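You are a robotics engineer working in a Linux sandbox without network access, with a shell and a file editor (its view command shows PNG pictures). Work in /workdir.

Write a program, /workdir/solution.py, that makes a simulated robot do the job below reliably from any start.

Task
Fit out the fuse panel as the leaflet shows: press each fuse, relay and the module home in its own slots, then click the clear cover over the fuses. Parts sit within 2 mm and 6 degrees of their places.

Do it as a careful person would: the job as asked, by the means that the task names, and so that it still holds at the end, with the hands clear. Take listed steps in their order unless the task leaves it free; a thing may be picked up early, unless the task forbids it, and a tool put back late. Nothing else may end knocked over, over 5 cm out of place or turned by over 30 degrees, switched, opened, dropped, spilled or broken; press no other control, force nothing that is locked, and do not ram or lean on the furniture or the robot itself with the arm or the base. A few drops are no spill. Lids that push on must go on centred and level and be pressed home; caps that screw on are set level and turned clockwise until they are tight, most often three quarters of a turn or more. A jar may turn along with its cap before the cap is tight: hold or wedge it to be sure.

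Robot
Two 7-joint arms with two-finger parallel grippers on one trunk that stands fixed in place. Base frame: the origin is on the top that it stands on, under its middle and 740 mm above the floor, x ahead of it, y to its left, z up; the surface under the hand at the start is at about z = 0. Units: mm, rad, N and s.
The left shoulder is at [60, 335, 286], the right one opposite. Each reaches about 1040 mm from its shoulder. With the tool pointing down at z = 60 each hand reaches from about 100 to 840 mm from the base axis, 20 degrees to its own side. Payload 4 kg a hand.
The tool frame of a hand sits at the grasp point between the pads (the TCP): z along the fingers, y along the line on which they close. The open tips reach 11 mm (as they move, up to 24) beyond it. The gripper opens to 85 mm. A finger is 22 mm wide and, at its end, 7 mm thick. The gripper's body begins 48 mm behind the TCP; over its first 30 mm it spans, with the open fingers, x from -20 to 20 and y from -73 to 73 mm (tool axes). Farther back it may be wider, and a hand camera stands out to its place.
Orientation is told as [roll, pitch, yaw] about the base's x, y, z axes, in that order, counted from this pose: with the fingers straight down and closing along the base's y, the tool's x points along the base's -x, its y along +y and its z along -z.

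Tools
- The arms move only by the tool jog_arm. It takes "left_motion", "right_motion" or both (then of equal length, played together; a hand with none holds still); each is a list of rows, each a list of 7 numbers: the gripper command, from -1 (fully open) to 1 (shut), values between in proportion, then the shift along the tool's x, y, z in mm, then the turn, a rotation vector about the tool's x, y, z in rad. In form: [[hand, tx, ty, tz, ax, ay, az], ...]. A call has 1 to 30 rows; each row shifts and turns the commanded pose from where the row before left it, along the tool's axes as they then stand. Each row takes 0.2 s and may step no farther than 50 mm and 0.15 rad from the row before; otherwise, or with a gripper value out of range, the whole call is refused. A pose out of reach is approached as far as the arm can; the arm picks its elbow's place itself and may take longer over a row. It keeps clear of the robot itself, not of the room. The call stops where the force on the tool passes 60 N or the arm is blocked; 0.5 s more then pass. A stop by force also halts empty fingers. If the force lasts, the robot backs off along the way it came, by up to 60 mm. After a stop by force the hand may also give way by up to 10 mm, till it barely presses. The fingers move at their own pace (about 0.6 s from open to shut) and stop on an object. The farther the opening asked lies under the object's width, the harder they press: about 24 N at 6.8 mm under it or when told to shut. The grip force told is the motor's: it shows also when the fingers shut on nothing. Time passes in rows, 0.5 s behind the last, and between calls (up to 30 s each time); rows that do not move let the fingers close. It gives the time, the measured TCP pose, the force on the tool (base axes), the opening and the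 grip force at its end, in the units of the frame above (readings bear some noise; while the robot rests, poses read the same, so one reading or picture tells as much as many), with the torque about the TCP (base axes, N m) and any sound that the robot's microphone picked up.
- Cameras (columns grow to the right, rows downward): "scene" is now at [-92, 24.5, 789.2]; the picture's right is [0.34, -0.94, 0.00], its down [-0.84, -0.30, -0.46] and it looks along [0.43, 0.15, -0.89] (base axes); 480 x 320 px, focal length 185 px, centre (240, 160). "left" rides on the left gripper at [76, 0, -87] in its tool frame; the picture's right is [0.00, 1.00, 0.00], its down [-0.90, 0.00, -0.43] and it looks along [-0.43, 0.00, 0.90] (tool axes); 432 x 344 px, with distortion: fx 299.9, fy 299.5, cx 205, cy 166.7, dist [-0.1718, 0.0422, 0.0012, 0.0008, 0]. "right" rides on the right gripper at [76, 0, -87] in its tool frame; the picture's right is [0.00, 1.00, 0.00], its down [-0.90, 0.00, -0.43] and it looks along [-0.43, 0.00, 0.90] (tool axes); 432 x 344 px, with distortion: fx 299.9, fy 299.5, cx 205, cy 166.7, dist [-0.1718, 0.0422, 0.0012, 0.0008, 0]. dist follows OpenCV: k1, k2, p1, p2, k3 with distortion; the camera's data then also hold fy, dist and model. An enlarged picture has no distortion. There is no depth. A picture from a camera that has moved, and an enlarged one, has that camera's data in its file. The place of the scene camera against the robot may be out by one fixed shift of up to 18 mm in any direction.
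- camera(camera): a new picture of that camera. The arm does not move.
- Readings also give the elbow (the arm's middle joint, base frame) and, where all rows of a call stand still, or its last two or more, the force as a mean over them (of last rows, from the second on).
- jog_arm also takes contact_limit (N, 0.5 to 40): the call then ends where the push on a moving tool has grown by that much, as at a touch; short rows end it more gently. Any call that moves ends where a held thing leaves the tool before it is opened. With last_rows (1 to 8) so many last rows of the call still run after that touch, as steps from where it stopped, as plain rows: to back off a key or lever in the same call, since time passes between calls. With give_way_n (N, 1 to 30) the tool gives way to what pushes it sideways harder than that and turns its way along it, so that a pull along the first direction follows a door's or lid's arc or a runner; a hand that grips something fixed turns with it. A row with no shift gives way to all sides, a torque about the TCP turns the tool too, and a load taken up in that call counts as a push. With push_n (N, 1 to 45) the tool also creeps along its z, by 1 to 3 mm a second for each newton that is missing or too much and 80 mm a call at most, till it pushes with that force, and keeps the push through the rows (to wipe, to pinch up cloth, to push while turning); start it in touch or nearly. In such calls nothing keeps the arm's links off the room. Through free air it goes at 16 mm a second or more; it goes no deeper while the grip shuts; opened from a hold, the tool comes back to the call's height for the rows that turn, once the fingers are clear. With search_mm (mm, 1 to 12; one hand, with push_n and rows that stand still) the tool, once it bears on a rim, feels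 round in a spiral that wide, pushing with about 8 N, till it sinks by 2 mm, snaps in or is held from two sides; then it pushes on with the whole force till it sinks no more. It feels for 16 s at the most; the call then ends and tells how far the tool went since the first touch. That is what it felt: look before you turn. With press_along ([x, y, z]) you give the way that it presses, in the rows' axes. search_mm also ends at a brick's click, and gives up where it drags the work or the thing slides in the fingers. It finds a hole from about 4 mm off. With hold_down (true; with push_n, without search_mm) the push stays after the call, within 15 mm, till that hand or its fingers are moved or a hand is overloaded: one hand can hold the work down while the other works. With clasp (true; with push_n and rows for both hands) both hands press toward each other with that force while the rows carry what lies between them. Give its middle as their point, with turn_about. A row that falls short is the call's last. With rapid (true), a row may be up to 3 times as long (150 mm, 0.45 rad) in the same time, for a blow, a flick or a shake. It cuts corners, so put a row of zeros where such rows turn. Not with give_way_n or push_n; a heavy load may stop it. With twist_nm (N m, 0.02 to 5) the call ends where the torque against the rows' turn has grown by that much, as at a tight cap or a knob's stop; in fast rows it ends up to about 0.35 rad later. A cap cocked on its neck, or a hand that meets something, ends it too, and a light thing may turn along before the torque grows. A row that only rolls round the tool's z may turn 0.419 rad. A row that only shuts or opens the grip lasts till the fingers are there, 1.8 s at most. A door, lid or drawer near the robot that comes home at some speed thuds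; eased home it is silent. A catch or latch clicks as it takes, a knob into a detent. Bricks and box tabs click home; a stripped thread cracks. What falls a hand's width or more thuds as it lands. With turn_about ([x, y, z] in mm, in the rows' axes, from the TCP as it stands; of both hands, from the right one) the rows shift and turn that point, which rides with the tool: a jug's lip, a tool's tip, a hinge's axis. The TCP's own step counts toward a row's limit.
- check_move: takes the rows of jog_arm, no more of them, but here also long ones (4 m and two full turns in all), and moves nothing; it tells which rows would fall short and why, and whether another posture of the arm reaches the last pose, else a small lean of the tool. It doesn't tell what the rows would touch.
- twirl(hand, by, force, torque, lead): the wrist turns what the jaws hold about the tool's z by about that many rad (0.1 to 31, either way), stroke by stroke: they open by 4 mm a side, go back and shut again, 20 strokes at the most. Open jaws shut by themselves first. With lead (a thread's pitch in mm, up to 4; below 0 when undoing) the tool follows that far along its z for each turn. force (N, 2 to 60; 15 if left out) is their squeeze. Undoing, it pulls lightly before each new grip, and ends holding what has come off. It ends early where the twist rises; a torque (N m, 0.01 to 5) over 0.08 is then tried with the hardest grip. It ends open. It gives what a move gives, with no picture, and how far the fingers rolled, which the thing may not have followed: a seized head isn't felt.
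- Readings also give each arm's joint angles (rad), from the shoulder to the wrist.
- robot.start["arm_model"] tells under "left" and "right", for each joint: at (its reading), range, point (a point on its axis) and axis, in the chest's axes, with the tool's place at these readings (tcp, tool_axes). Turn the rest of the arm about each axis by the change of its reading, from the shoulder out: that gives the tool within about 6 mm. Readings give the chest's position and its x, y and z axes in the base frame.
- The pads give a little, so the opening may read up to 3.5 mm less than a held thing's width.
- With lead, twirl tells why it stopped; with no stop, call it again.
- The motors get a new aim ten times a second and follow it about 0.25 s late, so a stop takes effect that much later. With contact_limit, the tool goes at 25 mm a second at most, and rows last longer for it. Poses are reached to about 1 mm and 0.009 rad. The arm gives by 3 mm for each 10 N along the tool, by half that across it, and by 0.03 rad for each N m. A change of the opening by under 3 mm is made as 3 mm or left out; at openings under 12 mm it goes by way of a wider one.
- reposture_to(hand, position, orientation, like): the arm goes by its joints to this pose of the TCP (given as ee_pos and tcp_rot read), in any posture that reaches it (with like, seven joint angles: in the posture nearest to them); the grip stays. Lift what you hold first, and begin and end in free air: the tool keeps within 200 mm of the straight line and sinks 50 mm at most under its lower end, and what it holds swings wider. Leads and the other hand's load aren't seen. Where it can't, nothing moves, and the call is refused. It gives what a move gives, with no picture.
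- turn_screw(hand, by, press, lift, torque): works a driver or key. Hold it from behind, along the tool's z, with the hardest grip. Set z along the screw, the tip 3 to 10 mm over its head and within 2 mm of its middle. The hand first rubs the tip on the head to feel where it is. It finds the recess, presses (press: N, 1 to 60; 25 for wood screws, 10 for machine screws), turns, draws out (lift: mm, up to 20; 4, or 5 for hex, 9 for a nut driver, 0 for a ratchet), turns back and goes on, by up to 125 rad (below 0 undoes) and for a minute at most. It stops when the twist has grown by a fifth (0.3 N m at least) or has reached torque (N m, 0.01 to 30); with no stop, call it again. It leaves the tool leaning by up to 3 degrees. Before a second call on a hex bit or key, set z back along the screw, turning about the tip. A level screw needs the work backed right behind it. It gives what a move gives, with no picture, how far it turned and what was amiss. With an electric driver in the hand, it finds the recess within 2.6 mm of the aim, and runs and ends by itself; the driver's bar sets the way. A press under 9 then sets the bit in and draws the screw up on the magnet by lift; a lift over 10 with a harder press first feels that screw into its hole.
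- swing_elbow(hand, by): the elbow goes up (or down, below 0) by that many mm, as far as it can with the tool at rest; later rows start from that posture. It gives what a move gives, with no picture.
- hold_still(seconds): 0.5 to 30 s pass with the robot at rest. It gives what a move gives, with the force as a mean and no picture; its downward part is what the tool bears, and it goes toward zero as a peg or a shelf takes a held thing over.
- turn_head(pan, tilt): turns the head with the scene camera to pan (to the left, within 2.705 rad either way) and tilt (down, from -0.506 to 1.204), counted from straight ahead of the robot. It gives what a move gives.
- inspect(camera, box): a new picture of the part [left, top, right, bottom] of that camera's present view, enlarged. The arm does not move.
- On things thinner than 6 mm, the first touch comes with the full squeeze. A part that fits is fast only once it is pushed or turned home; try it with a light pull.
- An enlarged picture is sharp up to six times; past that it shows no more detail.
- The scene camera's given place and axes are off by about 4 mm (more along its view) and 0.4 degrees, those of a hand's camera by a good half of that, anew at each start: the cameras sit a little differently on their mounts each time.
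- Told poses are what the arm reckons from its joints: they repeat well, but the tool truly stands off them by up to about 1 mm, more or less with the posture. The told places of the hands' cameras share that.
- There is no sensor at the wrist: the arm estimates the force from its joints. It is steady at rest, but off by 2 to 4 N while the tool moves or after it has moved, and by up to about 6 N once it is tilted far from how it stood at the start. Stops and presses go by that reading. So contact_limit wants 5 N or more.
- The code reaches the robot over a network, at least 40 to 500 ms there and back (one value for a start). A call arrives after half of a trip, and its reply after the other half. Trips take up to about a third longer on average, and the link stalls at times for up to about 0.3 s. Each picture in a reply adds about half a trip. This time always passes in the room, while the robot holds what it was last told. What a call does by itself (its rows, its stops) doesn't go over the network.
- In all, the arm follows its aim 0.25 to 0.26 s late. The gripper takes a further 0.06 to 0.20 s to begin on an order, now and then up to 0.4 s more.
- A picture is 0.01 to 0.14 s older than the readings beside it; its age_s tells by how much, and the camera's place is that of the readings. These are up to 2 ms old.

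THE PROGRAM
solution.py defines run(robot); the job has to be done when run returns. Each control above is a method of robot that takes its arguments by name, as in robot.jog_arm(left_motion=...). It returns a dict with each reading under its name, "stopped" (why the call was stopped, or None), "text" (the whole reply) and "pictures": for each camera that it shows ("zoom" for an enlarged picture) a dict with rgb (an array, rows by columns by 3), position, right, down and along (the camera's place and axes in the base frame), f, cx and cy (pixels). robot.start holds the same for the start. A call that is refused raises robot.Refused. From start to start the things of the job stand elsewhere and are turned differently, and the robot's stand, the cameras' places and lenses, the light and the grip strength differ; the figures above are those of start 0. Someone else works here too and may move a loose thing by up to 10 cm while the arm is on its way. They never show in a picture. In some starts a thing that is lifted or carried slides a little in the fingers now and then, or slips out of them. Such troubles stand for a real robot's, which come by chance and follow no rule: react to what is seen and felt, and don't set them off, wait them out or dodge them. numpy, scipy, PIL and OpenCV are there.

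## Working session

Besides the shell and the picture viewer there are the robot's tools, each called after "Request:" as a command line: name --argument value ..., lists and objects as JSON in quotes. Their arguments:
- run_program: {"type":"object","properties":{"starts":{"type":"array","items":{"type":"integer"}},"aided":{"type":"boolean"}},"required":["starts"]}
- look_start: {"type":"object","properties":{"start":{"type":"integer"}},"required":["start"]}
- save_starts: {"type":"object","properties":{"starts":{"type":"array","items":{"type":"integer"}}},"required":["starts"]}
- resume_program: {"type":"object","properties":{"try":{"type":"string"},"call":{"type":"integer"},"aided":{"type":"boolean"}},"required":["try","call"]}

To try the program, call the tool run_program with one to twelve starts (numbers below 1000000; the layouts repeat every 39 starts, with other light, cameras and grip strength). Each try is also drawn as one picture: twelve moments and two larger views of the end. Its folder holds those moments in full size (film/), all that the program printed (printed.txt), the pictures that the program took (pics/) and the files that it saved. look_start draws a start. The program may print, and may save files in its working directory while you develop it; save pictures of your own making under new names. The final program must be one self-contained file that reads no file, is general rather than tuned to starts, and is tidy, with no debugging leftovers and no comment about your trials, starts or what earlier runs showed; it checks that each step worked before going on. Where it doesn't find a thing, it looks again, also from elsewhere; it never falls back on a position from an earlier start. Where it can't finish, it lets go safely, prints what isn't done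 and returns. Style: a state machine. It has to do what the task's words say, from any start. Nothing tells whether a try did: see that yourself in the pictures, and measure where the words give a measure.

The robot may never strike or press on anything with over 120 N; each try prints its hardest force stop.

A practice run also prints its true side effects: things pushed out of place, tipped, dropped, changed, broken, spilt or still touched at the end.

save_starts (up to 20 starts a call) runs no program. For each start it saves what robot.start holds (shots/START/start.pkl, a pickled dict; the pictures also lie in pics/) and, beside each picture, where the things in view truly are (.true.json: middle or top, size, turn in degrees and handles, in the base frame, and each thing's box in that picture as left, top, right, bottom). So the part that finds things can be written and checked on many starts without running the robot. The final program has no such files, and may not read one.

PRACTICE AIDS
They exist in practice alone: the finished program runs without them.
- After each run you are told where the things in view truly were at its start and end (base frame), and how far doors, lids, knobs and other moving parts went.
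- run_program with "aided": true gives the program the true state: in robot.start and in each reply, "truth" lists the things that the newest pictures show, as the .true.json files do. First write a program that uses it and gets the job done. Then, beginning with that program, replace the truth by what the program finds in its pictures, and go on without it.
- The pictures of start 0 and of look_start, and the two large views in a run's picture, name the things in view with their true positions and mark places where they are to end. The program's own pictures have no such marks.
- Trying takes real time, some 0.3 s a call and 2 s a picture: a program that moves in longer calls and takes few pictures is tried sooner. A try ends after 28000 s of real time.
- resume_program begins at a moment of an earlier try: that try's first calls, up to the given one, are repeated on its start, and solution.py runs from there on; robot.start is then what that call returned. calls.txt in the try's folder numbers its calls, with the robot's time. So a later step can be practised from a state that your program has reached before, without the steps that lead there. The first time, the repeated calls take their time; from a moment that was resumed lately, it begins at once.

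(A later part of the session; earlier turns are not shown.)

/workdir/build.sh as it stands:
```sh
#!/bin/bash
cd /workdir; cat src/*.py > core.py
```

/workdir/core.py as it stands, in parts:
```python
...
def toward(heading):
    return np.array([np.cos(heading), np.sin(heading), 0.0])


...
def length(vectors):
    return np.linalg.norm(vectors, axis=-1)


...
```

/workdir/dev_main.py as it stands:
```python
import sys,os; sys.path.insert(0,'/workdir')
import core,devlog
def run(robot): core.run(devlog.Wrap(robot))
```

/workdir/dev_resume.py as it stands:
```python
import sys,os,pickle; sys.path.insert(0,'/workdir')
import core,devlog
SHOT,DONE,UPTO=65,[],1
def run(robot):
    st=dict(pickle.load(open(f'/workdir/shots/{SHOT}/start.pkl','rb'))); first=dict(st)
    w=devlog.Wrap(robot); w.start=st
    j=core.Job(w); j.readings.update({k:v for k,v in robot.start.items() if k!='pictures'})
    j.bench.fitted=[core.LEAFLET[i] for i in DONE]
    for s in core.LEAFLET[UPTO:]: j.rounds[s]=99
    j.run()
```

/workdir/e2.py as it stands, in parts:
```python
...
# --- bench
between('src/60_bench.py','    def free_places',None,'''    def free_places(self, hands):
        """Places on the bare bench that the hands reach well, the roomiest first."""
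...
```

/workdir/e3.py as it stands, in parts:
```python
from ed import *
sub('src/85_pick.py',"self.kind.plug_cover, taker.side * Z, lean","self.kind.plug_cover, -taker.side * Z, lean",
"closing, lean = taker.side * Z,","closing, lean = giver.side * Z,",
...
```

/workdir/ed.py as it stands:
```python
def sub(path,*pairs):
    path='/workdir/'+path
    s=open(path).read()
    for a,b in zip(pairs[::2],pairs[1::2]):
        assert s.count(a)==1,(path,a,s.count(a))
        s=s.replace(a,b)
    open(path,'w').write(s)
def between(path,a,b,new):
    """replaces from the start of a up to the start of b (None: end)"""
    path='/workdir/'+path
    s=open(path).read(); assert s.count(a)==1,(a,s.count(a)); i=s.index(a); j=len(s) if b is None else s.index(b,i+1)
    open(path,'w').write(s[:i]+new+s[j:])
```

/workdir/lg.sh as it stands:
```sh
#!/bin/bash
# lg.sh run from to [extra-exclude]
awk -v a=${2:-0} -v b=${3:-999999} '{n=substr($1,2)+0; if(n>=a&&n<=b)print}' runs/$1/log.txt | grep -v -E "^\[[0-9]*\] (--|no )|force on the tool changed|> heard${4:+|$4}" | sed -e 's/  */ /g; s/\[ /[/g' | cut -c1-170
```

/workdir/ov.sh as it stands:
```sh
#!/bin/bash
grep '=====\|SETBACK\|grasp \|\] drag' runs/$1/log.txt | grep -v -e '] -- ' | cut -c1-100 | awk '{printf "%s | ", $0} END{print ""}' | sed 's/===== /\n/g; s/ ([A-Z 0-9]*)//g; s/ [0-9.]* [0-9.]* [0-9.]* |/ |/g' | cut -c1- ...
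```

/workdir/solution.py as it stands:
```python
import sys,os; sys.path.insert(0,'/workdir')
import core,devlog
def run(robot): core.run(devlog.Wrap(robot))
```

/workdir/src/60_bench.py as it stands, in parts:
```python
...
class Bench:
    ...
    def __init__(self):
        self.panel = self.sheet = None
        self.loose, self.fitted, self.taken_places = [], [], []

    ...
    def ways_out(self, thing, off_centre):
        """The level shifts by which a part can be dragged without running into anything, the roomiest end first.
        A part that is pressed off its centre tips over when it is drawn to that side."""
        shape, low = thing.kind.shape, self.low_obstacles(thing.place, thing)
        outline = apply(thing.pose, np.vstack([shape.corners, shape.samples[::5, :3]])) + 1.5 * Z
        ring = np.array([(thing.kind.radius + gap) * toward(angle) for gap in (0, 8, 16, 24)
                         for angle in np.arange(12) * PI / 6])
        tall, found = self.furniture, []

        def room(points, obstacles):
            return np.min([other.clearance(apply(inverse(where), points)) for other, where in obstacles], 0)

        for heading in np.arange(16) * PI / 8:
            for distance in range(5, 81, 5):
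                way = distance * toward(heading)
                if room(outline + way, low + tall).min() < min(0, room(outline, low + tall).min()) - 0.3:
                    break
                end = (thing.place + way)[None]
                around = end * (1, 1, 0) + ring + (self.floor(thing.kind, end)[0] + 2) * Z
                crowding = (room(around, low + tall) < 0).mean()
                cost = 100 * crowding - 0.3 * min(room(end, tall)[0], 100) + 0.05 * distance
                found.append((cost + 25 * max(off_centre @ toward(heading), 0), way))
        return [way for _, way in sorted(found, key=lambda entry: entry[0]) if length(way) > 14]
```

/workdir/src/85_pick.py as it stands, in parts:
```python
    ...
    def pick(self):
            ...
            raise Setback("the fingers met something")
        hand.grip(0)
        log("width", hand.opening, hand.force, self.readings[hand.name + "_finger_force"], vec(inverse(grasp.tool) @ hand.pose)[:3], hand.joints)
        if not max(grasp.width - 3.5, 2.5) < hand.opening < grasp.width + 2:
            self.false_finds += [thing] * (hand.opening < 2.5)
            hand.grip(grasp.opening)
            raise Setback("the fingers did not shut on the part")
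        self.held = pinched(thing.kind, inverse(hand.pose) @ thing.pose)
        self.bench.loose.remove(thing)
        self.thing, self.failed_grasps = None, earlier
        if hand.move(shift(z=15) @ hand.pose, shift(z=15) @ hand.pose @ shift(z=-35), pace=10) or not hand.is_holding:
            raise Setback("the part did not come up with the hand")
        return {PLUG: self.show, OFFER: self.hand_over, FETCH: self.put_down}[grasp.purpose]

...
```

Request:
run_program --starts '[117,118,119,120,121,122,123,124,125,126,127,128]' --aided true

```text
start 117: the program ran to its end; ended at 1136 s after 809 calls; force stops 0; side effects: none; picture: runs/043_start117/film.png
truly, at the start (base frame, mm): red fuse middle [446.0, 232.0, 2.0], turned -110.0 degrees; orange fuse middle [389.0, 449.0, 2.0], turned 73.0 degrees; green fuse middle [323.0, 419.0, 2.0], turned -74.0 degrees; yellow fuse middle [423.0, 109.0, 2.0], turned 114.0 degrees; black relay middle [415.0, 49.0, 14.0], turned -55.0 degrees; blue relay middle [318.0, -171.0, 14.0], turned -49.0 degrees; black relay middle [177.0, 62.0, 14.0], turned -139.0 degrees; flasher relay middle [450.0, 175.0, 15.0], turned -73.0 degrees; ignition module middle [449.0, -54.0, 12.0], turned -87.0 degrees; fuse cover middle [375.0, 315.0, 18.0], turned -84.0 degrees; fuse holder middle [268.0, 333.0, 7.0], turned -90.0 degrees; ignition holder middle [377.0, -52.0, 7.0], turned -90.0 degrees; relay holder middle [264.0, -62.0, 7.0], turned -90.0 degrees; fuse panel leaflet middle [599.0, 131.0, 133.0], turned -88.0 degrees; red banded input gear middle [312.0, -252.0, 10.0], turned -90.0 degrees; input shaft middle [442.0, -325.0, 59.0], turned -90.0 degrees
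truly, at the end (base frame, mm): red fuse middle [260.0, 210.0, 32.0], turned 90.0 degrees; orange fuse middle [260.0, 183.0, 32.0], turned 90.0 degrees; green fuse middle [260.0, 156.0, 32.0], turned 90.0 degrees; yellow fuse middle [234.0, 210.0, 32.0], turned 90.0 degrees; blue fuse middle [234.0, 183.0, 32.0], turned 90.0 degrees; black relay middle [307.0, 210.0, 30.0], turned -90.0 degrees; blue relay middle [307.0, 164.0, 30.0], turned -90.0 degrees; black relay middle [307.0, 118.0, 30.0], turned -90.0 degrees; flasher relay middle [307.0, 68.0, 34.0], turned -90.0 degrees; ignition module middle [249.0, 82.0, 39.0], turned -90.0 degrees; fuse cover middle [245.0, 183.0, 40.0], turned 90.0 degrees; output shaft middle [442.0, -379.0, 59.0], turned -90.0 degrees; blue banded output gear middle [267.0, -707.0, 10.0], turned -90.0 degrees; large knurled nut middle [432.0, -467.0, 8.0], turned 180.0 degrees; white banded output gear middle [372.0, -717.0, 10.0], turned -90.0 degrees; ball bearing middle [347.0, -397.0, 5.0], turned -90.0 degrees
The fuse panel is fitted out.

start 118: the program ran to its end; ended at 1691 s after 1287 calls; force stops 0; side effects: none; picture: runs/043_start118/film.png
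truly, at the start (base frame, mm): red fuse middle [372.0, 97.0, 2.0], turned -154.0 degrees; orange fuse middle [385.0, 243.0, 2.0], turned -85.0 degrees; blue fuse middle [348.0, 468.0, 2.0], turned -121.0 degrees; purple fuse middle [423.0, 159.0, 2.0], turned -137.0 degrees; black relay middle [174.0, 266.0, 14.0], turned -60.0 degrees; blue relay middle [413.0, 45.0, 14.0], turned 172.0 degrees; black relay middle [271.0, -167.0, 14.0], turned 115.0 degrees; flasher relay middle [508.0, -54.0, 15.0], turned 127.0 degrees; ignition module middle [380.0, 315.0, 12.0], turned -96.0 degrees; fuse cover middle [24.0, 214.0, 18.0], turned -90.0 degrees; ignition holder middle [377.0, -52.0, 7.0], turned -90.0 degrees; relay holder middle [264.0, -62.0, 7.0], turned -90.0 degrees; fuse panel leaflet middle [589.0, 201.0, 133.0], turned -89.0 degrees; fuse holder middle [268.0, 333.0, 7.0], turned -90.0 degrees; red banded input gear middle [312.0, -252.0, 10.0], turned -90.0 degrees; input shaft middle [442.0, -325.0, 59.0], turned -90.0 degrees
truly, at the end (base frame, mm): orange fuse middle [260.0, 183.0, 32.0], turned 90.0 degrees; green fuse middle [260.0, 156.0, 32.0], turned 90.0 degrees; yellow fuse middle [234.0, 210.0, 32.0], turned 90.0 degrees; blue fuse middle [230.0, 270.0, 2.0], turned 118.0 degrees; purple fuse middle [234.0, 156.0, 32.0], turned 90.0 degrees; black relay middle [307.0, 118.0, 30.0], turned -90.0 degrees; blue relay middle [307.0, 164.0, 30.0], turned -90.0 degrees; black relay middle [307.0, 210.0, 30.0], turned -90.0 degrees; flasher relay middle [307.0, 68.0, 34.0], turned -90.0 degrees; ignition module middle [249.0, 82.0, 39.0], turned -90.0 degrees; fuse cover middle [24.0, 214.0, 18.0], turned -90.0 degrees; output shaft middle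 [442.0, -379.0, 59.0], turned -90.0 degrees; blue banded output gear middle [267.0, -707.0, 10.0], turned -90.0 degrees; large knurled nut middle [432.0, -467.0, 8.0], turned 180.0 degrees; white banded output gear middle [372.0, -717.0, 10.0], turned -90.0 degrees; ball bearing middle [347.0, -397.0, 5.0], turned -90.0 degrees
Not done: blue fuse (IGN 15), fuse cover

start 119: the program ran to its end; ended at 1252 s after 826 calls; force stops 0; side effects: none; picture: runs/043_start119/film.png
truly, at the start (base frame, mm): green fuse middle [369.0, 376.0, 2.0], turned -158.0 degrees; yellow fuse middle [357.0, 438.0, 2.0], turned 82.0 degrees; blue fuse middle [455.0, 449.0, 2.0], turned 116.0 degrees; black relay middle [279.0, 25.0, 14.0], turned 12.0 degrees; blue relay middle [396.0, 300.0, 14.0], turned -153.0 degrees; black relay middle [208.0, 0.0, 14.0], turned -164.0 degrees; flasher relay middle [142.0, 123.0, 15.0], turned 160.0 degrees; ignition module middle [451.0, 167.0, 12.0], turned 99.0 degrees; ignition holder middle [377.0, 148.0, 7.0], turned -90.0 degrees; input shaft middle [442.0, -125.0, 59.0], turned -90.0 degrees; red banded input gear middle [312.0, -52.0, 10.0], turned -90.0 degrees; relay holder middle [264.0, 138.0, 7.0], turned -90.0 degrees; output shaft middle [442.0, -179.0, 59.0], turned -90.0 degrees; yellow banded input gear middle [357.0, -117.0, 10.0], turned -90.0 degrees; fuse panel leaflet middle [605.0, 333.0, 133.0], turned -89.0 degrees; shaft block middle [442.0, -152.0, 12.0], turned -90.0 degrees
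truly, at the end (base frame, mm): orange fuse middle [260.0, 383.0, 32.0], turned 90.0 degrees; green fuse middle [260.0, 356.0, 32.0], turned 90.0 degrees; yellow fuse middle [234.0, 410.0, 32.0], turned 90.0 degrees; blue fuse middle [234.0, 383.0, 32.0], turned 90.0 degrees; black relay middle [308.0, 318.0, 30.0], turned -90.0 degrees; blue relay middle [307.0, 364.0, 30.0], turned -90.0 degrees; black relay middle [308.0, 410.0, 30.0], turned -91.0 degrees; flasher relay middle [307.0, 268.0, 34.0], turned -90.0 degrees; ignition module middle [249.0, 282.0, 39.0], turned -90.0 degrees; fuse cover middle [245.0, 383.0, 40.0], turned -90.0 degrees; fuse holder middle [268.0, 533.0, 7.0], turned -90.0 degrees; yellow banded output gear middle [272.0, -612.0, 10.0], turned -90.0 degrees; blue banded output gear middle [267.0, -507.0, 10.0], turned -90.0 degrees; white banded output gear middle [372.0, -517.0, 10.0], turned -90.0 degrees; bearing plate middle [462.0, -536.0, 6.0], turned -90.0 degrees
The fuse panel is fitted out.

start 120: the program ran to its end; ended at 1248 s after 947 calls; force stops 0; side effects: none; picture: runs/043_start120/film.png
truly, at the start (base frame, mm): orange fuse middle [413.0, 431.0, 2.0], turned 16.0 degrees; green fuse middle [231.0, 226.0, 8.0], turned 25.0 degrees; purple fuse middle [374.0, 574.0, 2.0], turned -71.0 degrees; black relay middle [444.0, 160.0, 14.0], turned 45.0 degrees; blue relay middle [429.0, 257.0, 14.0], turned -146.0 degrees; black relay middle [441.0, 95.0, 14.0], turned 78.0 degrees; flasher relay middle [142.0, 115.0, 15.0], turned 77.0 degrees; ignition module middle [429.0, 342.0, 12.0], turned 102.0 degrees; fuse cover middle [430.0, 602.0, 18.0], turned 114.0 degrees; input shaft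 middle [442.0, -125.0, 59.0], turned -90.0 degrees; red banded input gear middle [312.0, -52.0, 10.0], turned -90.0 degrees; ignition holder middle [377.0, 148.0, 7.0], turned -90.0 degrees; yellow banded input gear middle [357.0, -117.0, 10.0], turned -90.0 degrees; relay holder middle [264.0, 138.0, 7.0], turned -90.0 degrees; output shaft middle [442.0, -179.0, 59.0], turned -90.0 degrees; blue banded input gear middle [267.0, -122.0, 10.0], turned -90.0 degrees
truly, at the end (base frame, mm): orange fuse middle [260.0, 383.0, 32.0], turned 90.0 degrees; green fuse middle [260.0, 356.0, 32.0], turned 90.0 degrees; purple fuse middle [234.0, 356.0, 32.0], turned -90.0 degrees; black relay middle [307.0, 318.0, 30.0], turned -90.0 degrees; blue relay middle [307.0, 364.0, 30.0], turned -89.0 degrees; black relay middle [307.0, 410.0, 30.0], turned -90.0 degrees; flasher relay middle [307.0, 268.0, 34.0], turned -90.0 degrees; ignition module middle [249.0, 282.0, 39.0], turned -90.0 degrees; fuse cover middle [245.0, 383.0, 40.0], turned -90.0 degrees; fuse holder middle [268.0, 533.0, 7.0], turned -90.0 degrees; yellow banded output gear middle [272.0, -612.0, 10.0], turned -90.0 degrees; blue banded output gear middle [267.0, -507.0, 10.0], turned -90.0 degrees; white banded output gear middle [372.0, -517.0, 10.0], turned -90.0 degrees; bearing plate middle [462.0, -536.0, 6.0], turned -90.0 degrees; fuse panel leaflet middle [616.0, 353.0, 133.0], turned -92.0 degrees
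The fuse panel is fitted out.

start 121: the program ran to its end; ended at 1095 s after 815 calls; force stops 0; side effects: none; picture: runs/043_start121/film.png
truly, at the start (base frame, mm): red fuse middle [358.0, 293.0, 2.0], turned -28.0 degrees; green fuse middle [250.0, 204.0, 6.0], turned -128.0 degrees; black relay middle [84.0, -39.0, 14.0], turned 50.0 degrees; blue relay middle [327.0, -190.0, 14.0], turned -87.0 degrees; black relay middle [55.0, -142.0, 14.0], turned 51.0 degrees; flasher relay middle [401.0, 3.0, 15.0], turned -115.0 degrees; ignition module middle [317.0, 77.0, 12.0], turned 85.0 degrees; fuse cover middle [350.0, 193.0, 18.0], turned 73.0 degrees; ignition holder middle [327.0, -102.0, 7.0], turned -90.0 degrees; fuse panel leaflet middle [552.0, 135.0, 133.0], turned -88.0 degrees; relay holder middle [214.0, -112.0, 7.0], turned -90.0 degrees; fuse holder middle [218.0, 283.0, 7.0], turned -90.0 degrees; red banded input gear middle [262.0, -302.0, 10.0], turned -90.0 degrees; input shaft middle [392.0, -375.0, 59.0], turned -90.0 degrees; yellow banded input gear middle [307.0, -367.0, 10.0], turned -90.0 degrees
truly, at the end (base frame, mm): red fuse middle [210.0, 160.0, 32.0], turned 90.0 degrees; orange fuse middle [210.0, 133.0, 32.0], turned 90.0 degrees; green fuse middle [210.0, 106.0, 32.0], turned -90.0 degrees; black relay middle [257.0, 68.0, 30.0], turned -89.0 degrees; blue relay middle [257.0, 114.0, 30.0], turned -90.0 degrees; black relay middle [257.0, 160.0, 30.0], turned -90.0 degrees; flasher relay middle [257.0, 18.0, 34.0], turned -90.0 degrees; ignition module middle [199.0, 32.0, 39.0], turned -90.0 degrees; fuse cover middle [195.0, 133.0, 40.0], turned -90.0 degrees; output shaft middle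 [392.0, -429.0, 59.0], turned -90.0 degrees; large knurled nut middle [382.0, -517.0, 8.0], turned 180.0 degrees; input shaft middle [392.0, -375.0, 59.0], turned -90.0 degrees; ball bearing middle [297.0, -447.0, 5.0], turned -90.0 degrees; ball bearing middle [222.0, -447.0, 5.0], turned -90.0 degrees; gearbox leaflet middle [580.0, -592.0, 133.0], turned -90.0 degrees; shaft block middle [392.0, -402.0, 12.0], turned -90.0 degrees
The fuse panel is fitted out.

start 122: the program ran to its end; ended at 958 s after 728 calls; force stops 0; side effects: none; picture: runs/043_start122/film.png
truly, at the start (base frame, mm): orange fuse middle [406.0, 344.0, 2.0], turned 117.0 degrees; green fuse middle [476.0, 240.0, 2.0], turned 98.0 degrees; yellow fuse middle [334.0, 94.0, 2.0], turned 168.0 degrees; blue fuse middle [321.0, 7.0, 2.0], turned -60.0 degrees; black relay middle [311.0, -205.0, 14.0], turned 93.0 degrees; blue relay middle [391.0, -193.0, 14.0], turned -162.0 degrees; black relay middle [57.0, -87.0, 14.0], turned 177.0 degrees; flasher relay middle [400.0, 134.0, 15.0], turned -87.0 degrees; ignition module middle [387.0, 34.0, 12.0], turned -132.0 degrees; fuse cover middle [375.0, 231.0, 18.0], turned 17.0 degrees; fuse panel leaflet middle [558.0, -12.0, 133.0], turned -88.0 degrees; ignition holder middle [327.0, -102.0, 7.0], turned -90.0 degrees; relay holder middle [214.0, -112.0, 7.0], turned -90.0 degrees; red banded input gear middle [262.0, -302.0, 10.0], turned -90.0 degrees; input shaft middle [392.0, -375.0, 59.0], turned -90.0 degrees; fuse holder middle [218.0, 283.0, 7.0], turned -90.0 degrees
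truly, at the end (base frame, mm): red fuse middle [210.0, 160.0, 32.0], turned 90.0 degrees; orange fuse middle [210.0, 133.0, 32.0], turned 90.0 degrees; green fuse middle [210.0, 106.0, 32.0], turned 90.0 degrees; yellow fuse middle [184.0, 160.0, 32.0], turned 90.0 degrees; black relay middle [257.0, 160.0, 30.0], turned -90.0 degrees; blue relay middle [257.0, 114.0, 30.0], turned -90.0 degrees; black relay middle [257.0, 68.0, 30.0], turned -90.0 degrees; flasher relay middle [257.0, 18.0, 34.0], turned -90.0 degrees; ignition module middle [199.0, 32.0, 39.0], turned -90.0 degrees; fuse cover middle [195.0, 133.0, 40.0], turned -90.0 degrees; output shaft middle [392.0, -429.0, 59.0], turned -90.0 degrees; large knurled nut middle [382.0, -517.0, 8.0], turned 180.0 degrees; input shaft middle [392.0, -375.0, 59.0], turned -90.0 degrees; ball bearing middle [297.0, -447.0, 5.0], turned -90.0 degrees; ball bearing middle [222.0, -447.0, 5.0], turned -90.0 degrees; gearbox leaflet middle [580.0, -592.0, 133.0], turned -90.0 degrees
The fuse panel is fitted out.

start 123: the program ran to its end; ended at 940 s after 708 calls; force stops 0; side effects: none; picture: runs/043_start123/film.png
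truly, at the start (base frame, mm): red fuse middle [244.0, 668.0, 2.0], turned 35.0 degrees; orange fuse middle [406.0, 345.0, 2.0], turned -131.0 degrees; green fuse middle [96.0, 591.0, 2.0], turned -52.0 degrees; yellow fuse middle [356.0, 530.0, 2.0], turned 108.0 degrees; black relay middle [446.0, 149.0, 14.0], turned 54.0 degrees; blue relay middle [177.0, 89.0, 14.0], turned 81.0 degrees; black relay middle [376.0, 63.0, 14.0], turned 150.0 degrees; flasher relay middle [462.0, 256.0, 15.0], turned 103.0 degrees; ignition module middle [405.0, 250.0, 12.0], turned -75.0 degrees; fuse cover middle [388.0, 450.0, 18.0], turned 99.0 degrees; ignition holder middle [377.0, 148.0, 7.0], turned -90.0 degrees; red banded input gear middle [312.0, -52.0, 10.0], turned -90.0 degrees; input shaft middle [442.0, -125.0, 59.0], turned -90.0 degrees; relay holder middle [264.0, 138.0, 7.0], turned -90.0 degrees; yellow banded input gear middle [357.0, -117.0, 10.0], turned -90.0 degrees; output shaft middle [442.0, -179.0, 59.0], turned -90.0 degrees
truly, at the end (base frame, mm): red fuse middle [260.0, 410.0, 32.0], turned 90.0 degrees; orange fuse middle [260.0, 383.0, 32.0], turned 90.0 degrees; green fuse middle [260.0, 356.0, 32.0], turned 90.0 degrees; yellow fuse middle [234.0, 410.0, 32.0], turned 90.0 degrees; blue fuse middle [234.0, 383.0, 32.0], turned 90.0 degrees; black relay middle [307.0, 318.0, 30.0], turned -90.0 degrees; blue relay middle [307.0, 364.0, 30.0], turned -89.0 degrees; black relay middle [307.0, 410.0, 30.0], turned -90.0 degrees; flasher relay middle [307.0, 268.0, 34.0], turned -90.0 degrees; ignition module middle [249.0, 282.0, 39.0], turned -90.0 degrees; fuse cover middle [245.0, 383.0, 40.0], turned 90.0 degrees; fuse holder middle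 [268.0, 533.0, 7.0], turned -90.0 degrees; yellow banded output gear middle [272.0, -612.0, 10.0], turned -90.0 degrees; blue banded output gear middle [267.0, -507.0, 10.0], turned -90.0 degrees; white banded output gear middle [372.0, -517.0, 10.0], turned -90.0 degrees; bearing plate middle [462.0, -536.0, 6.0], turned -90.0 degrees
The fuse panel is fitted out.

start 124: the program ran to its end; ended at 1195 s after 901 calls; force stops 0; side effects: none; picture: runs/043_start124/film.png
truly, at the start (base frame, mm): black relay middle [83.0, -219.0, 14.0], turned -76.0 degrees; blue relay middle [406.0, -223.0, 14.0], turned 90.0 degrees; black relay middle [311.0, -219.0, 14.0], turned 22.0 degrees; flasher relay middle [304.0, -286.0, 15.0], turned -151.0 degrees; ignition module middle [314.0, -401.0, 31.0], turned -86.0 degrees; fuse cover middle [371.0, 114.0, 18.0], turned 18.0 degrees; input shaft middle [392.0, -675.0, 59.0], turned -90.0 degrees; output shaft middle [392.0, -729.0, 59.0], turned -90.0 degrees; fuse panel leaflet middle [571.0, -190.0, 133.0], turned -90.0 degrees; shaft block middle [392.0, -702.0, 12.0], turned -90.0 degrees; yellow banded input gear middle [307.0, -667.0, 10.0], turned -90.0 degrees; red banded input gear middle [262.0, -602.0, 10.0], turned -90.0 degrees; ball bearing middle [297.0, -747.0, 5.0], turned -90.0 degrees; large knurled nut middle [382.0, -817.0, 8.0], turned 180.0 degrees; blue banded input gear middle [217.0, -672.0, 10.0], turned -90.0 degrees; gearbox leaflet middle [580.0, -892.0, 133.0], turned -90.0 degrees
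truly, at the end (base frame, mm): red fuse middle [210.0, -140.0, 32.0], turned 90.0 degrees; black relay middle [257.0, -232.0, 30.0], turned -90.0 degrees; blue relay middle [257.0, -186.0, 30.0], turned -90.0 degrees; black relay middle [257.0, -140.0, 30.0], turned -90.0 degrees; flasher relay middle [257.0, -282.0, 34.0], turned -90.0 degrees; ignition module middle [199.0, -268.0, 39.0], turned -90.0 degrees; fuse cover middle [195.0, -167.0, 40.0], turned -90.0 degrees; input shaft middle [392.0, -675.0, 59.0], turned -90.0 degrees; output shaft middle [392.0, -729.0, 59.0], turned -90.0 degrees; red banded input gear middle [262.0, -602.0, 10.0], turned -90.0 degrees; yellow banded input gear middle [307.0, -667.0, 10.0], turned -90.0 degrees; red scrap tray middle [215.0, 505.0, 13.0], turned -90.0 degrees; blue banded input gear middle [217.0, -672.0, 10.0], turned -90.0 degrees; shaft block middle [392.0, -702.0, 12.0], turned -90.0 degrees; ignition holder middle [313.0, -401.0, 7.0], turned -86.0 degrees; relay holder middle [214.0, -412.0, 7.0], turned -90.0 degrees
The fuse panel is fitted out.

start 125: the program ran to its end; ended at 1333 s after 843 calls; force stops 0; side effects: none; picture: runs/043_start125/film.png
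truly, at the start (base frame, mm): red fuse middle [418.0, 131.0, 2.0], turned 73.0 degrees; purple fuse middle [310.0, 457.0, 2.0], turned 72.0 degrees; black relay middle [445.0, -44.0, 14.0], turned -128.0 degrees; blue relay middle [227.0, -163.0, 14.0], turned -147.0 degrees; black relay middle [286.0, -169.0, 14.0], turned -114.0 degrees; flasher relay middle [418.0, 55.0, 15.0], turned -141.0 degrees; ignition module middle [445.0, 211.0, 12.0], turned 54.0 degrees; fuse cover middle [428.0, 314.0, 18.0], turned 146.0 degrees; ignition holder middle [377.0, -52.0, 7.0], turned -90.0 degrees; relay holder middle [264.0, -62.0, 7.0], turned -90.0 degrees; fuse panel leaflet middle [612.0, 98.0, 133.0], turned -94.0 degrees; fuse holder middle [268.0, 333.0, 7.0], turned -90.0 degrees; red banded input gear middle [312.0, -252.0, 10.0], turned -90.0 degrees; input shaft middle [442.0, -325.0, 59.0], turned -90.0 degrees; yellow banded input gear middle [357.0, -317.0, 10.0], turned -90.0 degrees; blue banded input gear middle [267.0, -322.0, 10.0], turned -90.0 degrees
truly, at the end (base frame, mm): red fuse middle [260.0, 210.0, 32.0], turned 90.0 degrees; orange fuse middle [260.0, 183.0, 32.0], turned 90.0 degrees; blue fuse middle [234.0, 183.0, 32.0], turned 90.0 degrees; purple fuse middle [234.0, 156.0, 32.0], turned 90.0 degrees; black relay middle [307.0, 210.0, 30.0], turned -90.0 degrees; blue relay middle [307.0, 164.0, 30.0], turned -90.0 degrees; black relay middle [307.0, 118.0, 30.0], turned -90.0 degrees; flasher relay middle [307.0, 68.0, 34.0], turned -91.0 degrees; ignition module middle [249.0, 82.0, 39.0], turned -90.0 degrees; fuse cover middle [245.0, 183.0, 40.0], turned 90.0 degrees; output shaft middle [442.0, -379.0, 59.0], turned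 -90.0 degrees; blue banded output gear middle [267.0, -707.0, 10.0], turned -90.0 degrees; large knurled nut middle [432.0, -467.0, 8.0], turned 180.0 degrees; white banded output gear middle [372.0, -717.0, 10.0], turned -90.0 degrees; ball bearing middle [347.0, -397.0, 5.0], turned -90.0 degrees; ball bearing middle [272.0, -397.0, 5.0], turned -90.0 degrees
The fuse panel is fitted out.

start 126: the program ran to its end; ended at 952 s after 704 calls; force stops 0; side effects: none; picture: runs/043_start126/film.png
truly, at the start (base frame, mm): red fuse middle [413.0, 63.0, 2.0], turned -169.0 degrees; green fuse middle [351.0, 440.0, 2.0], turned -110.0 degrees; yellow fuse middle [383.0, 25.0, 2.0], turned -144.0 degrees; blue fuse middle [463.0, 160.0, 2.0], turned -109.0 degrees; purple fuse middle [468.0, 306.0, 2.0], turned 87.0 degrees; black relay middle [133.0, -35.0, 14.0], turned -95.0 degrees; blue relay middle [399.0, 142.0, 14.0], turned 114.0 degrees; black relay middle [467.0, -79.0, 14.0], turned 41.0 degrees; flasher relay middle [460.0, -164.0, 15.0], turned 179.0 degrees; ignition module middle [220.0, -207.0, 12.0], turned -64.0 degrees; fuse cover middle [402.0, 227.0, 18.0], turned -5.0 degrees; fuse panel leaflet middle [612.0, 25.0, 133.0], turned -89.0 degrees; input shaft middle [442.0, -325.0, 59.0], turned -90.0 degrees; ignition holder middle [377.0, -52.0, 7.0], turned -90.0 degrees; fuse holder middle [268.0, 333.0, 7.0], turned -90.0 degrees; output shaft middle [442.0, -379.0, 59.0], turned -90.0 degrees
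truly, at the end (base frame, mm): red fuse middle [260.0, 210.0, 32.0], turned 90.0 degrees; orange fuse middle [260.0, 183.0, 32.0], turned 90.0 degrees; green fuse middle [260.0, 156.0, 32.0], turned 90.0 degrees; yellow fuse middle [234.0, 210.0, 32.0], turned 90.0 degrees; blue fuse middle [234.0, 183.0, 32.0], turned 90.0 degrees; purple fuse middle [234.0, 156.0, 32.0], turned 90.0 degrees; black relay middle [307.0, 118.0, 30.0], turned -90.0 degrees; blue relay middle [307.0, 164.0, 30.0], turned -90.0 degrees; black relay middle [307.0, 210.0, 30.0], turned -90.0 degrees; flasher relay middle [307.0, 68.0, 34.0], turned -90.0 degrees; ignition module middle [249.0, 82.0, 39.0], turned -90.0 degrees; fuse cover middle [245.0, 183.0, 40.0], turned -90.0 degrees; output shaft middle [442.0, -379.0, 59.0], turned -90.0 degrees; blue banded output gear middle [267.0, -707.0, 10.0], turned -90.0 degrees; large knurled nut middle [432.0, -467.0, 8.0], turned 180.0 degrees; white banded output gear middle [372.0, -717.0, 10.0], turned -90.0 degrees
The fuse panel is fitted out.

start 127: the program ran to its end; ended at 1060 s after 771 calls; force stops 0; side effects: none; picture: runs/043_start127/film.png
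truly, at the start (base frame, mm): yellow fuse middle [387.0, 340.0, 2.0], turned 65.0 degrees; purple fuse middle [305.0, 442.0, 2.0], turned 5.0 degrees; black relay middle [135.0, -67.0, 14.0], turned -107.0 degrees; blue relay middle [365.0, -175.0, 14.0], turned -68.0 degrees; black relay middle [134.0, -173.0, 14.0], turned -87.0 degrees; flasher relay middle [413.0, 37.0, 15.0], turned -74.0 degrees; ignition module middle [441.0, 127.0, 12.0], turned -41.0 degrees; fuse cover middle [389.0, 229.0, 18.0], turned -165.0 degrees; fuse holder middle [268.0, 333.0, 7.0], turned -90.0 degrees; fuse panel leaflet middle [612.0, 233.0, 133.0], turned -86.0 degrees; ignition holder middle [377.0, -52.0, 7.0], turned -90.0 degrees; relay holder middle [264.0, -62.0, 7.0], turned -90.0 degrees; red banded input gear middle [312.0, -252.0, 10.0], turned -90.0 degrees; input shaft middle [442.0, -325.0, 59.0], turned -90.0 degrees; yellow banded input gear middle [357.0, -317.0, 10.0], turned -90.0 degrees
truly, at the end (base frame, mm): red fuse middle [260.0, 210.0, 32.0], turned 90.0 degrees; orange fuse middle [260.0, 183.0, 32.0], turned 90.0 degrees; yellow fuse middle [234.0, 210.0, 32.0], turned 90.0 degrees; blue fuse middle [234.0, 183.0, 32.0], turned 90.0 degrees; purple fuse middle [234.0, 156.0, 32.0], turned 90.0 degrees; black relay middle [307.0, 118.0, 30.0], turned -90.0 degrees; blue relay middle [307.0, 164.0, 30.0], turned -91.0 degrees; black relay middle [307.0, 210.0, 30.0], turned -90.0 degrees; flasher relay middle [307.0, 68.0, 34.0], turned -90.0 degrees; ignition module middle [249.0, 82.0, 39.0], turned -90.0 degrees; fuse cover middle [245.0, 183.0, 40.0], turned -90.0 degrees; output shaft middle [442.0, -379.0, 59.0], turned -90.0 degrees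; blue banded output gear middle [267.0, -707.0, 10.0], turned -90.0 degrees; large knurled nut middle [432.0, -467.0, 8.0], turned 180.0 degrees; white banded output gear middle [372.0, -717.0, 10.0], turned -90.0 degrees; ball bearing middle [347.0, -397.0, 5.0], turned -90.0 degrees
The fuse panel is fitted out.

start 128: the program ran to its end; ended at 1054 s after 760 calls; force stops 0; side effects: none; picture: runs/043_start128/film.png
truly, at the start (base frame, mm): red fuse middle [385.0, 216.0, 2.0], turned -157.0 degrees; orange fuse middle [309.0, 618.0, 2.0], turned 140.0 degrees; green fuse middle [398.0, 435.0, 2.0], turned 149.0 degrees; purple fuse middle [433.0, 568.0, 2.0], turned 103.0 degrees; black relay middle [460.0, 139.0, 14.0], turned 105.0 degrees; blue relay middle [462.0, 208.0, 14.0], turned -53.0 degrees; black relay middle [434.0, 272.0, 14.0], turned -3.0 degrees; flasher relay middle [444.0, 400.0, 15.0], turned 108.0 degrees; ignition module middle [375.0, 354.0, 12.0], turned -98.0 degrees; fuse panel leaflet middle [615.0, 446.0, 133.0], turned -84.0 degrees; input shaft middle [442.0, -125.0, 59.0], turned -90.0 degrees; red banded input gear middle [312.0, -52.0, 10.0], turned -90.0 degrees; ignition holder middle [377.0, 148.0, 7.0], turned -90.0 degrees; fuse holder middle [268.0, 533.0, 7.0], turned -90.0 degrees; output shaft middle [442.0, -179.0, 59.0], turned -90.0 degrees; relay holder middle [264.0, 138.0, 7.0], turned -90.0 degrees
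truly, at the end (base frame, mm): red fuse middle [260.0, 410.0, 32.0], turned 90.0 degrees; orange fuse middle [260.0, 383.0, 32.0], turned 90.0 degrees; green fuse middle [260.0, 356.0, 32.0], turned 90.0 degrees; blue fuse middle [234.0, 383.0, 32.0], turned 90.0 degrees; purple fuse middle [234.0, 356.0, 32.0], turned 90.0 degrees; black relay middle [308.0, 410.0, 30.0], turned -90.0 degrees; blue relay middle [307.0, 364.0, 30.0], turned -89.0 degrees; black relay middle [307.0, 318.0, 30.0], turned -89.0 degrees; flasher relay middle [307.0, 268.0, 34.0], turned -91.0 degrees; ignition module middle [249.0, 282.0, 39.0], turned -90.0 degrees; fuse cover middle [245.0, 383.0, 40.0], turned -90.0 degrees; fuse holder middle [268.0, 533.0, 7.0], turned -90.0 degrees; yellow banded output gear middle [272.0, -612.0, 10.0], turned -90.0 degrees; blue banded output gear middle [267.0, -507.0, 10.0], turned -90.0 degrees; white banded output gear middle [372.0, -517.0, 10.0], turned -90.0 degrees; bearing plate middle [462.0, -536.0, 6.0], turned -90.0 degrees
The fuse panel is fitted out.
```

```bash
cd /workdir; cat sbs.sh; ./sbs.sh 043 | grep -v start118 | uniq -f1 -c | cut -c1-110 | head -70; ./ov.sh 043_start118 | sed -n '/^blue fuse/p' | cut -c1-160
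```

```text
#!/bin/bash
for f in runs/$1*/log.txt; do echo "## ${f:5:11} $(grep -c 'grasp .* drag' $f) drags, $(grep -c 'grasp .* fetch' $f) fetches, $(grep -c -e '-- show' $f) shows, $(grep -c '\] stands' $f) unsnapped"; grep SETBACK $f | sed -e 's/SETBACK //; s/ ([A-Z0-9 ]*)//; s/hand did not get where it was sent (stopped in row \([0-9]*\) ([a-z]* hand): the held thing left.*/DROP@\1/' | cut -c1-140; done
      1 ## 043_start11 1 drags, 3 fetches, 2 shows, 1 unsnapped
      1 [122] red fuse hand_over too little of the part stands out of the fingers
      1 ## 043_start11 21 drags, 8 fetches, 3 shows, 0 unsnapped
      1 [105] red fuse plug the right DROP@12
      1 [167] red fuse pick the part did not come up with the hand
      1 [212] red fuse hand_over the left DROP@17
      1 [451] yellow fuse pick the part is no longer there
      1 [552] blue fuse plug the right DROP@3
      1 [593] blue fuse plug the right DROP@14
      1 ## 043_start11 2 drags, 3 fetches, 1 shows, 0 unsnapped
      1 [507] black relay pick the part is no longer there
      1 ## 043_start12 0 drags, 6 fetches, 5 shows, 0 unsnapped
      1 [75] red fuse pick the part is no longer there
      1 [412] blue fuse measure the part has left the fingers
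      1 [566] purple fuse plug the part sits badly in the fingers
      1 [894] fuse cover plug the hand does not reach the seat with the part held so
      1 ## 043_start12 3 drags, 3 fetches, 2 shows, 1 unsnapped
      1 [320] yellow fuse pick the part is no longer there
      1 ## 043_start12 0 drags, 4 fetches, 1 shows, 0 unsnapped
      1 ## 043_start12 0 drags, 2 fetches, 1 shows, 0 unsnapped
      1 ## 043_start12 2 drags, 4 fetches, 1 shows, 0 unsnapped
      1 ## 043_start12 1 drags, 3 fetches, 2 shows, 0 unsnapped
      1 [205] green fuse pick the part is no longer there
      1 [276] green fuse hand_over the left DROP@10
      1 [312] green fuse plug the right DROP@5
      2 ## 043_start12 0 drags, 2 fetches, 1 shows, 0 unsnapped
      1 ## 043_start12 0 drags, 2 fetches, 4 shows, 0 unsnapped
      1 [96] red fuse pick the part is no longer there
blue fuse | [510] grasp left offer 1 | [552] SETBACK blue fuse plug the right hand did not get where it was sent (stopped in row 3 | [554] 
blue fuse | [565] grasp left offer 1 | [593] SETBACK blue fuse plug the right hand did not get where it was sent (stopped in row 1 | [595] 
blue fuse | [603] grasp left drag 9.5 | [609] drag [-60.   0.   0.] | [612] 
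blue fuse | [622] grasp right drag 9 | [629] drag [-20.   0.   0.] | [632] 
blue fuse | [644] grasp left drag 9.5 | [650] drag [13.86 -5.74  0.  ] | [653] 
blue fuse | [663] grasp right drag 9 | [670] drag [-20.   0.   0.] | [673] 
blue fuse | [681] grasp right fetch 6.37 | [685] 
blue fuse | [686] grasp right drag 9 | [692] drag [13.86 -5.74  0.  ] | [695] 
blue fuse | [704] grasp right drag 9 | [710] drag [-13.86  -5.74   0.  ] | [713] 
blue fuse | [721] grasp right drag 9 | [727] drag [15.  0.  0.] | [730] 
blue fuse | [738] grasp right drag 9 | [744] drag [-20.   0.   0.] | [747] 
blue fuse | [755] grasp right drag 9 | [761] drag [15.  0.  0.] | [764] 
blue fuse | [771] grasp right drag 9 | [777] drag [-20.   0.   0.] | [780] 
blue fuse | [788] grasp right fetch 6.37 | [792] 
blue fuse | [793] grasp right drag 9 | [799] drag [ -5.74 -13.86   0.  ] | [802] 
blue fuse | [810] grasp right drag 9 | [816] drag [13.86  5.74  0.  ] | [819] 
blue fuse | [827] grasp right drag 9 | [833] drag [-13.86  -5.74   0.  ] | [836] 
blue fuse | [844] grasp right drag 9 | [850] drag [15.  0.  0.] | [853] 
blue fuse | [862] grasp right drag 9 | [868] drag [-15.   0.   0.] | [871] 
blue fuse | [879] grasp right drag 9 | [885] drag [13.86 -5.74  0.  ] | [888] 
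blue fuse | [897] grasp right drag 9 | [903] drag [-15.   0.   0.] | [906] 
blue fuse | [914] grasp right drag 9 | [920] drag [13.86 -5.74  0.  ] | [923] 
blue fuse | [931] grasp right drag 9 | [937] drag [-15.   0.   0.] | [940] 
blue fuse | [948] grasp right drag 9 | [954] drag [15.  0.  0.] | [957] 
```

```bash
cd /workdir && ./lg.sh 043_start118 595 800 'xx' | grep 'FOUND\|above\|drag \[' | cut -c1-150 | head -40
```

```text
[599] FOUND fuse blue [221.74 0.68 169. ] p=0.75 [285. 273. 3.] #151 s=0.83 k=0.94 [290.64 276.76 4.43 102.85 31.37 -113.14]
[606] above #152 s=0.92 k=0.86 [0.9 2.58 1.97 0.86 1.95 -0.41]
[609] drag [-60. 0. 0.]
[616] FOUND fuse blue [219.55 0.75 178. ] p=1.26 [226. 271. 3.] #153 s=0.80 k=0.93 [231.5 274.46 2.93 106.95 32.44 -109.39]
[626] above #157 s=0.80 k=0.85 [0.88 -0.03 -1.09 0.07 -0.27 -0.23]
[629] drag [-20. 0. 0.]
[636] FOUND fuse blue [220.65 0.77 139. ] p=0.74 [212. 275. 3.] #158 s=0.81 k=0.91 [217.84 277.81 3.11 110.23 26.68 -109.8 ]
[647] above #162 s=0.90 k=0.84 [-0.45 1.81 0.32 0.48 -1.06 -2.06]
[650] drag [13.86 -5.74 0. ]
[657] FOUND fuse blue [219.39 0.75 197. ] p=1.26 [225. 267. 3.] #163 s=0.81 k=0.93 [230.7 270.24 3.12 109.77 28.06 -112.11]
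[667] above #167 s=0.83 k=0.88 [0.49 -0.25 -1.04 -0.07 -0.21 0.29]
[670] drag [-20. 0. 0.]
[677] FOUND fuse blue [220.35 0.78 147. ] p=1.12 [207. 271. 3.] #168 s=0.83 k=0.91 [212.37 274.34 2.77 111.4 27.78 -109.51]
[684] above #172 s=0.90 k=0.90 [0.39 1.65 -0.65 0.35 -1.5 -1.41]
[689] above #173 s=0.86 k=0.89 [0.03 -0.31 0.17 0.04 0.29 0.37]
[692] drag [13.86 -5.74 0. ]
[699] FOUND fuse blue [220.51 0.76 155. ] p=1.19 [223. 269. 3.] #174 s=0.82 k=0.92 [228.24 271.43 2.41 110.34 28.98 -112.05]
[707] above #179 s=0.82 k=0.89 [0.25 1.08 0.05 0.11 -0.26 0.5 ]
[710] drag [-13.86 -5.74 0. ]
[717] FOUND fuse blue [220. 0.78 147. ] p=1.23 [213. 265. 3.] #180 s=0.81 k=0.90 [218.17 267.68 2.23 110.05 28.59 -112.04]
[724] above #184 s=0.86 k=0.89 [0.27 1.3 0.04 -0.13 -0.17 0.66]
[727] drag [15. 0. 0.]
[734] FOUND fuse blue [220.68 0.76 155. ] p=1.23 [227. 267. 3.] #185 s=0.83 k=0.90 [232.75 269.4 2.3 110.07 28.41 -112.34]
[741] above #189 s=0.89 k=0.88 [0.21 1.29 0.2 -0.14 -0.63 0.32]
[744] drag [-20. 0. 0.]
[751] FOUND fuse blue [220.88 0.76 148. ] p=1.16 [211. 268. 3.] #190 s=0.83 k=0.92 [216.25 271.01 2.33 110.59 28.62 -112.02]
[758] above #194 s=0.75 k=0.82 [0.66 1.14 -0.07 -0.02 -0.47 -0.33]
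[761] drag [15. 0. 0.]
[768] FOUND fuse blue [220.47 0.75 171. ] p=1.15 [225. 271. 3.] #195 s=0.83 k=0.89 [230.4 273.46 2.6 111.02 28.15 -110.74]
[774] above #198 s=0.85 k=0.81 [0.08 1.67 0.55 0.53 -0.87 0.76]
[777] drag [-20. 0. 0.]
[784] FOUND fuse blue [220.51 0.77 152. ] p=1.29 [207. 272. 3.] #199 s=0.81 k=0.87 [211.91 275.08 3.08 111.12 27.28 -109.77]
[791] above #203 s=0.87 k=0.90 [0.66 1.91 0.12 0.02 -1.62 -1.09]
[796] above #204 s=0.90 k=0.89 [0.43 -0.26 -0.04 0.04 -0.31 -0.27]
[799] drag [-5.74 -13.86 0. ]
```

```bash
cd /workdir && python - <<'E'
from ed import *
sub('src/60_bench.py',
"self.loose, self.fitted, self.taken_places = [], [], []",
"self.loose, self.fitted, self.taken_places, self.tight_places = [], [], [], []",
"for distance in range(5, 81, 5):","for distance in [*range(5, 80, 5), *range(80, 161, 10)]:",
'''                found.append((cost + 25 * max(off_centre @ toward(heading), 0), way))
''',
'''                cost += 15 * sum(length(end[0] - place) < 15 for place in self.tight_places)
                found.append((cost + 25 * max(off_centre @ toward(heading), 0), way))
''',
'''        """The level shifts by which a part can be dragged without running into anything, the roomiest end first.
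        A part that is pressed off its centre tips over when it is drawn to that side."""''',
'''        """The level shifts by which a part can be dragged without running into anything, the roomiest end first;
        places that have proved too tight come later. A part that is pressed off its centre tips over when it is drawn
        to that side."""''')
sub('src/85_pick.py',
'''                self.bench.loose.remove(thing)
                self.last_seen = thing.place + way
''','''                self.bench.loose.remove(thing)
                self.bench.tight_places.append(thing.place)
                self.last_seen = thing.place + way
''')
E
./build.sh; sed -i 's/^SHOT,DONE,UPTO=.*/SHOT,DONE,UPTO=118,[0,1,2,3],5/' dev_resume.py; cp dev_resume.py solution.py; sed -i 's/{f:5:11}/{f:5:12}/' sbs.sh
```

```text
(no output)
```

Request:
save_starts --starts '[118]'

```text
shots/118: start.pkl, pics/000_scene.true.json, pics/000_right.true.json, pics/000_left.true.json
```

Request:
resume_program --try "runs/043_start118" --call 632 --aided true

```text
start 118: the program ran to its end; ended at 1045 s after 180 calls; force stops 0; side effects: none; picture: runs/045_start118/film.png
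truly, at the start (base frame, mm): red fuse middle [372.0, 97.0, 2.0], turned -154.0 degrees; orange fuse middle [385.0, 243.0, 2.0], turned -85.0 degrees; blue fuse middle [348.0, 468.0, 2.0], turned -121.0 degrees; purple fuse middle [423.0, 159.0, 2.0], turned -137.0 degrees; black relay middle [174.0, 266.0, 14.0], turned -60.0 degrees; blue relay middle [413.0, 45.0, 14.0], turned 172.0 degrees; black relay middle [271.0, -167.0, 14.0], turned 115.0 degrees; flasher relay middle [508.0, -54.0, 15.0], turned 127.0 degrees; ignition module middle [380.0, 315.0, 12.0], turned -96.0 degrees; fuse cover middle [24.0, 214.0, 18.0], turned -90.0 degrees; ignition holder middle [377.0, -52.0, 7.0], turned -90.0 degrees; relay holder middle [264.0, -62.0, 7.0], turned -90.0 degrees; fuse panel leaflet middle [589.0, 201.0, 133.0], turned -89.0 degrees; fuse holder middle [268.0, 333.0, 7.0], turned -90.0 degrees; red banded input gear middle [312.0, -252.0, 10.0], turned -90.0 degrees; input shaft middle [442.0, -325.0, 59.0], turned -90.0 degrees
truly, at the end (base frame, mm): orange fuse middle [260.0, 183.0, 32.0], turned 90.0 degrees; green fuse middle [260.0, 156.0, 32.0], turned 90.0 degrees; yellow fuse middle [234.0, 210.0, 32.0], turned 90.0 degrees; blue fuse middle [234.0, 183.0, 32.0], turned -90.0 degrees; purple fuse middle [423.0, 159.0, 2.0], turned -137.0 degrees; black relay middle [174.0, 266.0, 14.0], turned -60.0 degrees; blue relay middle [413.0, 45.0, 14.0], turned 172.0 degrees; black relay middle [271.0, -167.0, 14.0], turned 115.0 degrees; flasher relay middle [508.0, -54.0, 15.0], turned 127.0 degrees; ignition module middle [380.0, 315.0, 12.0], turned -96.0 degrees; fuse cover middle [24.0, 214.0, 18.0], turned -90.0 degrees; output shaft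 middle [442.0, -379.0, 59.0], turned -90.0 degrees; blue banded output gear middle [267.0, -707.0, 10.0], turned -90.0 degrees; large knurled nut middle [432.0, -467.0, 8.0], turned 180.0 degrees; white banded output gear middle [372.0, -717.0, 10.0], turned -90.0 degrees; ball bearing middle [347.0, -397.0, 5.0], turned -90.0 degrees
Not done: purple fuse (TAIL 3), black relay (START), blue relay (BEAM), black relay (HORN), ignition module, flasher relay, fuse cover
```

```bash
cd /workdir && ./ov.sh 045_start118; cp dev_main.py solution.py
```

```text
[71] 
blue fuse | [74] grasp left drag 9.6 | [80] drag [ 10.61 -10.61   0.  ] | [83] 
blue fuse | [94] grasp right drag 9 | [101] drag [150.   0.   0.] | [105] 
blue fuse | [115] grasp left drag 9 | [121] drag [  9.57 -23.1    0.  ] | [124] 
blue fuse | [132] grasp left offer 1 | 
```

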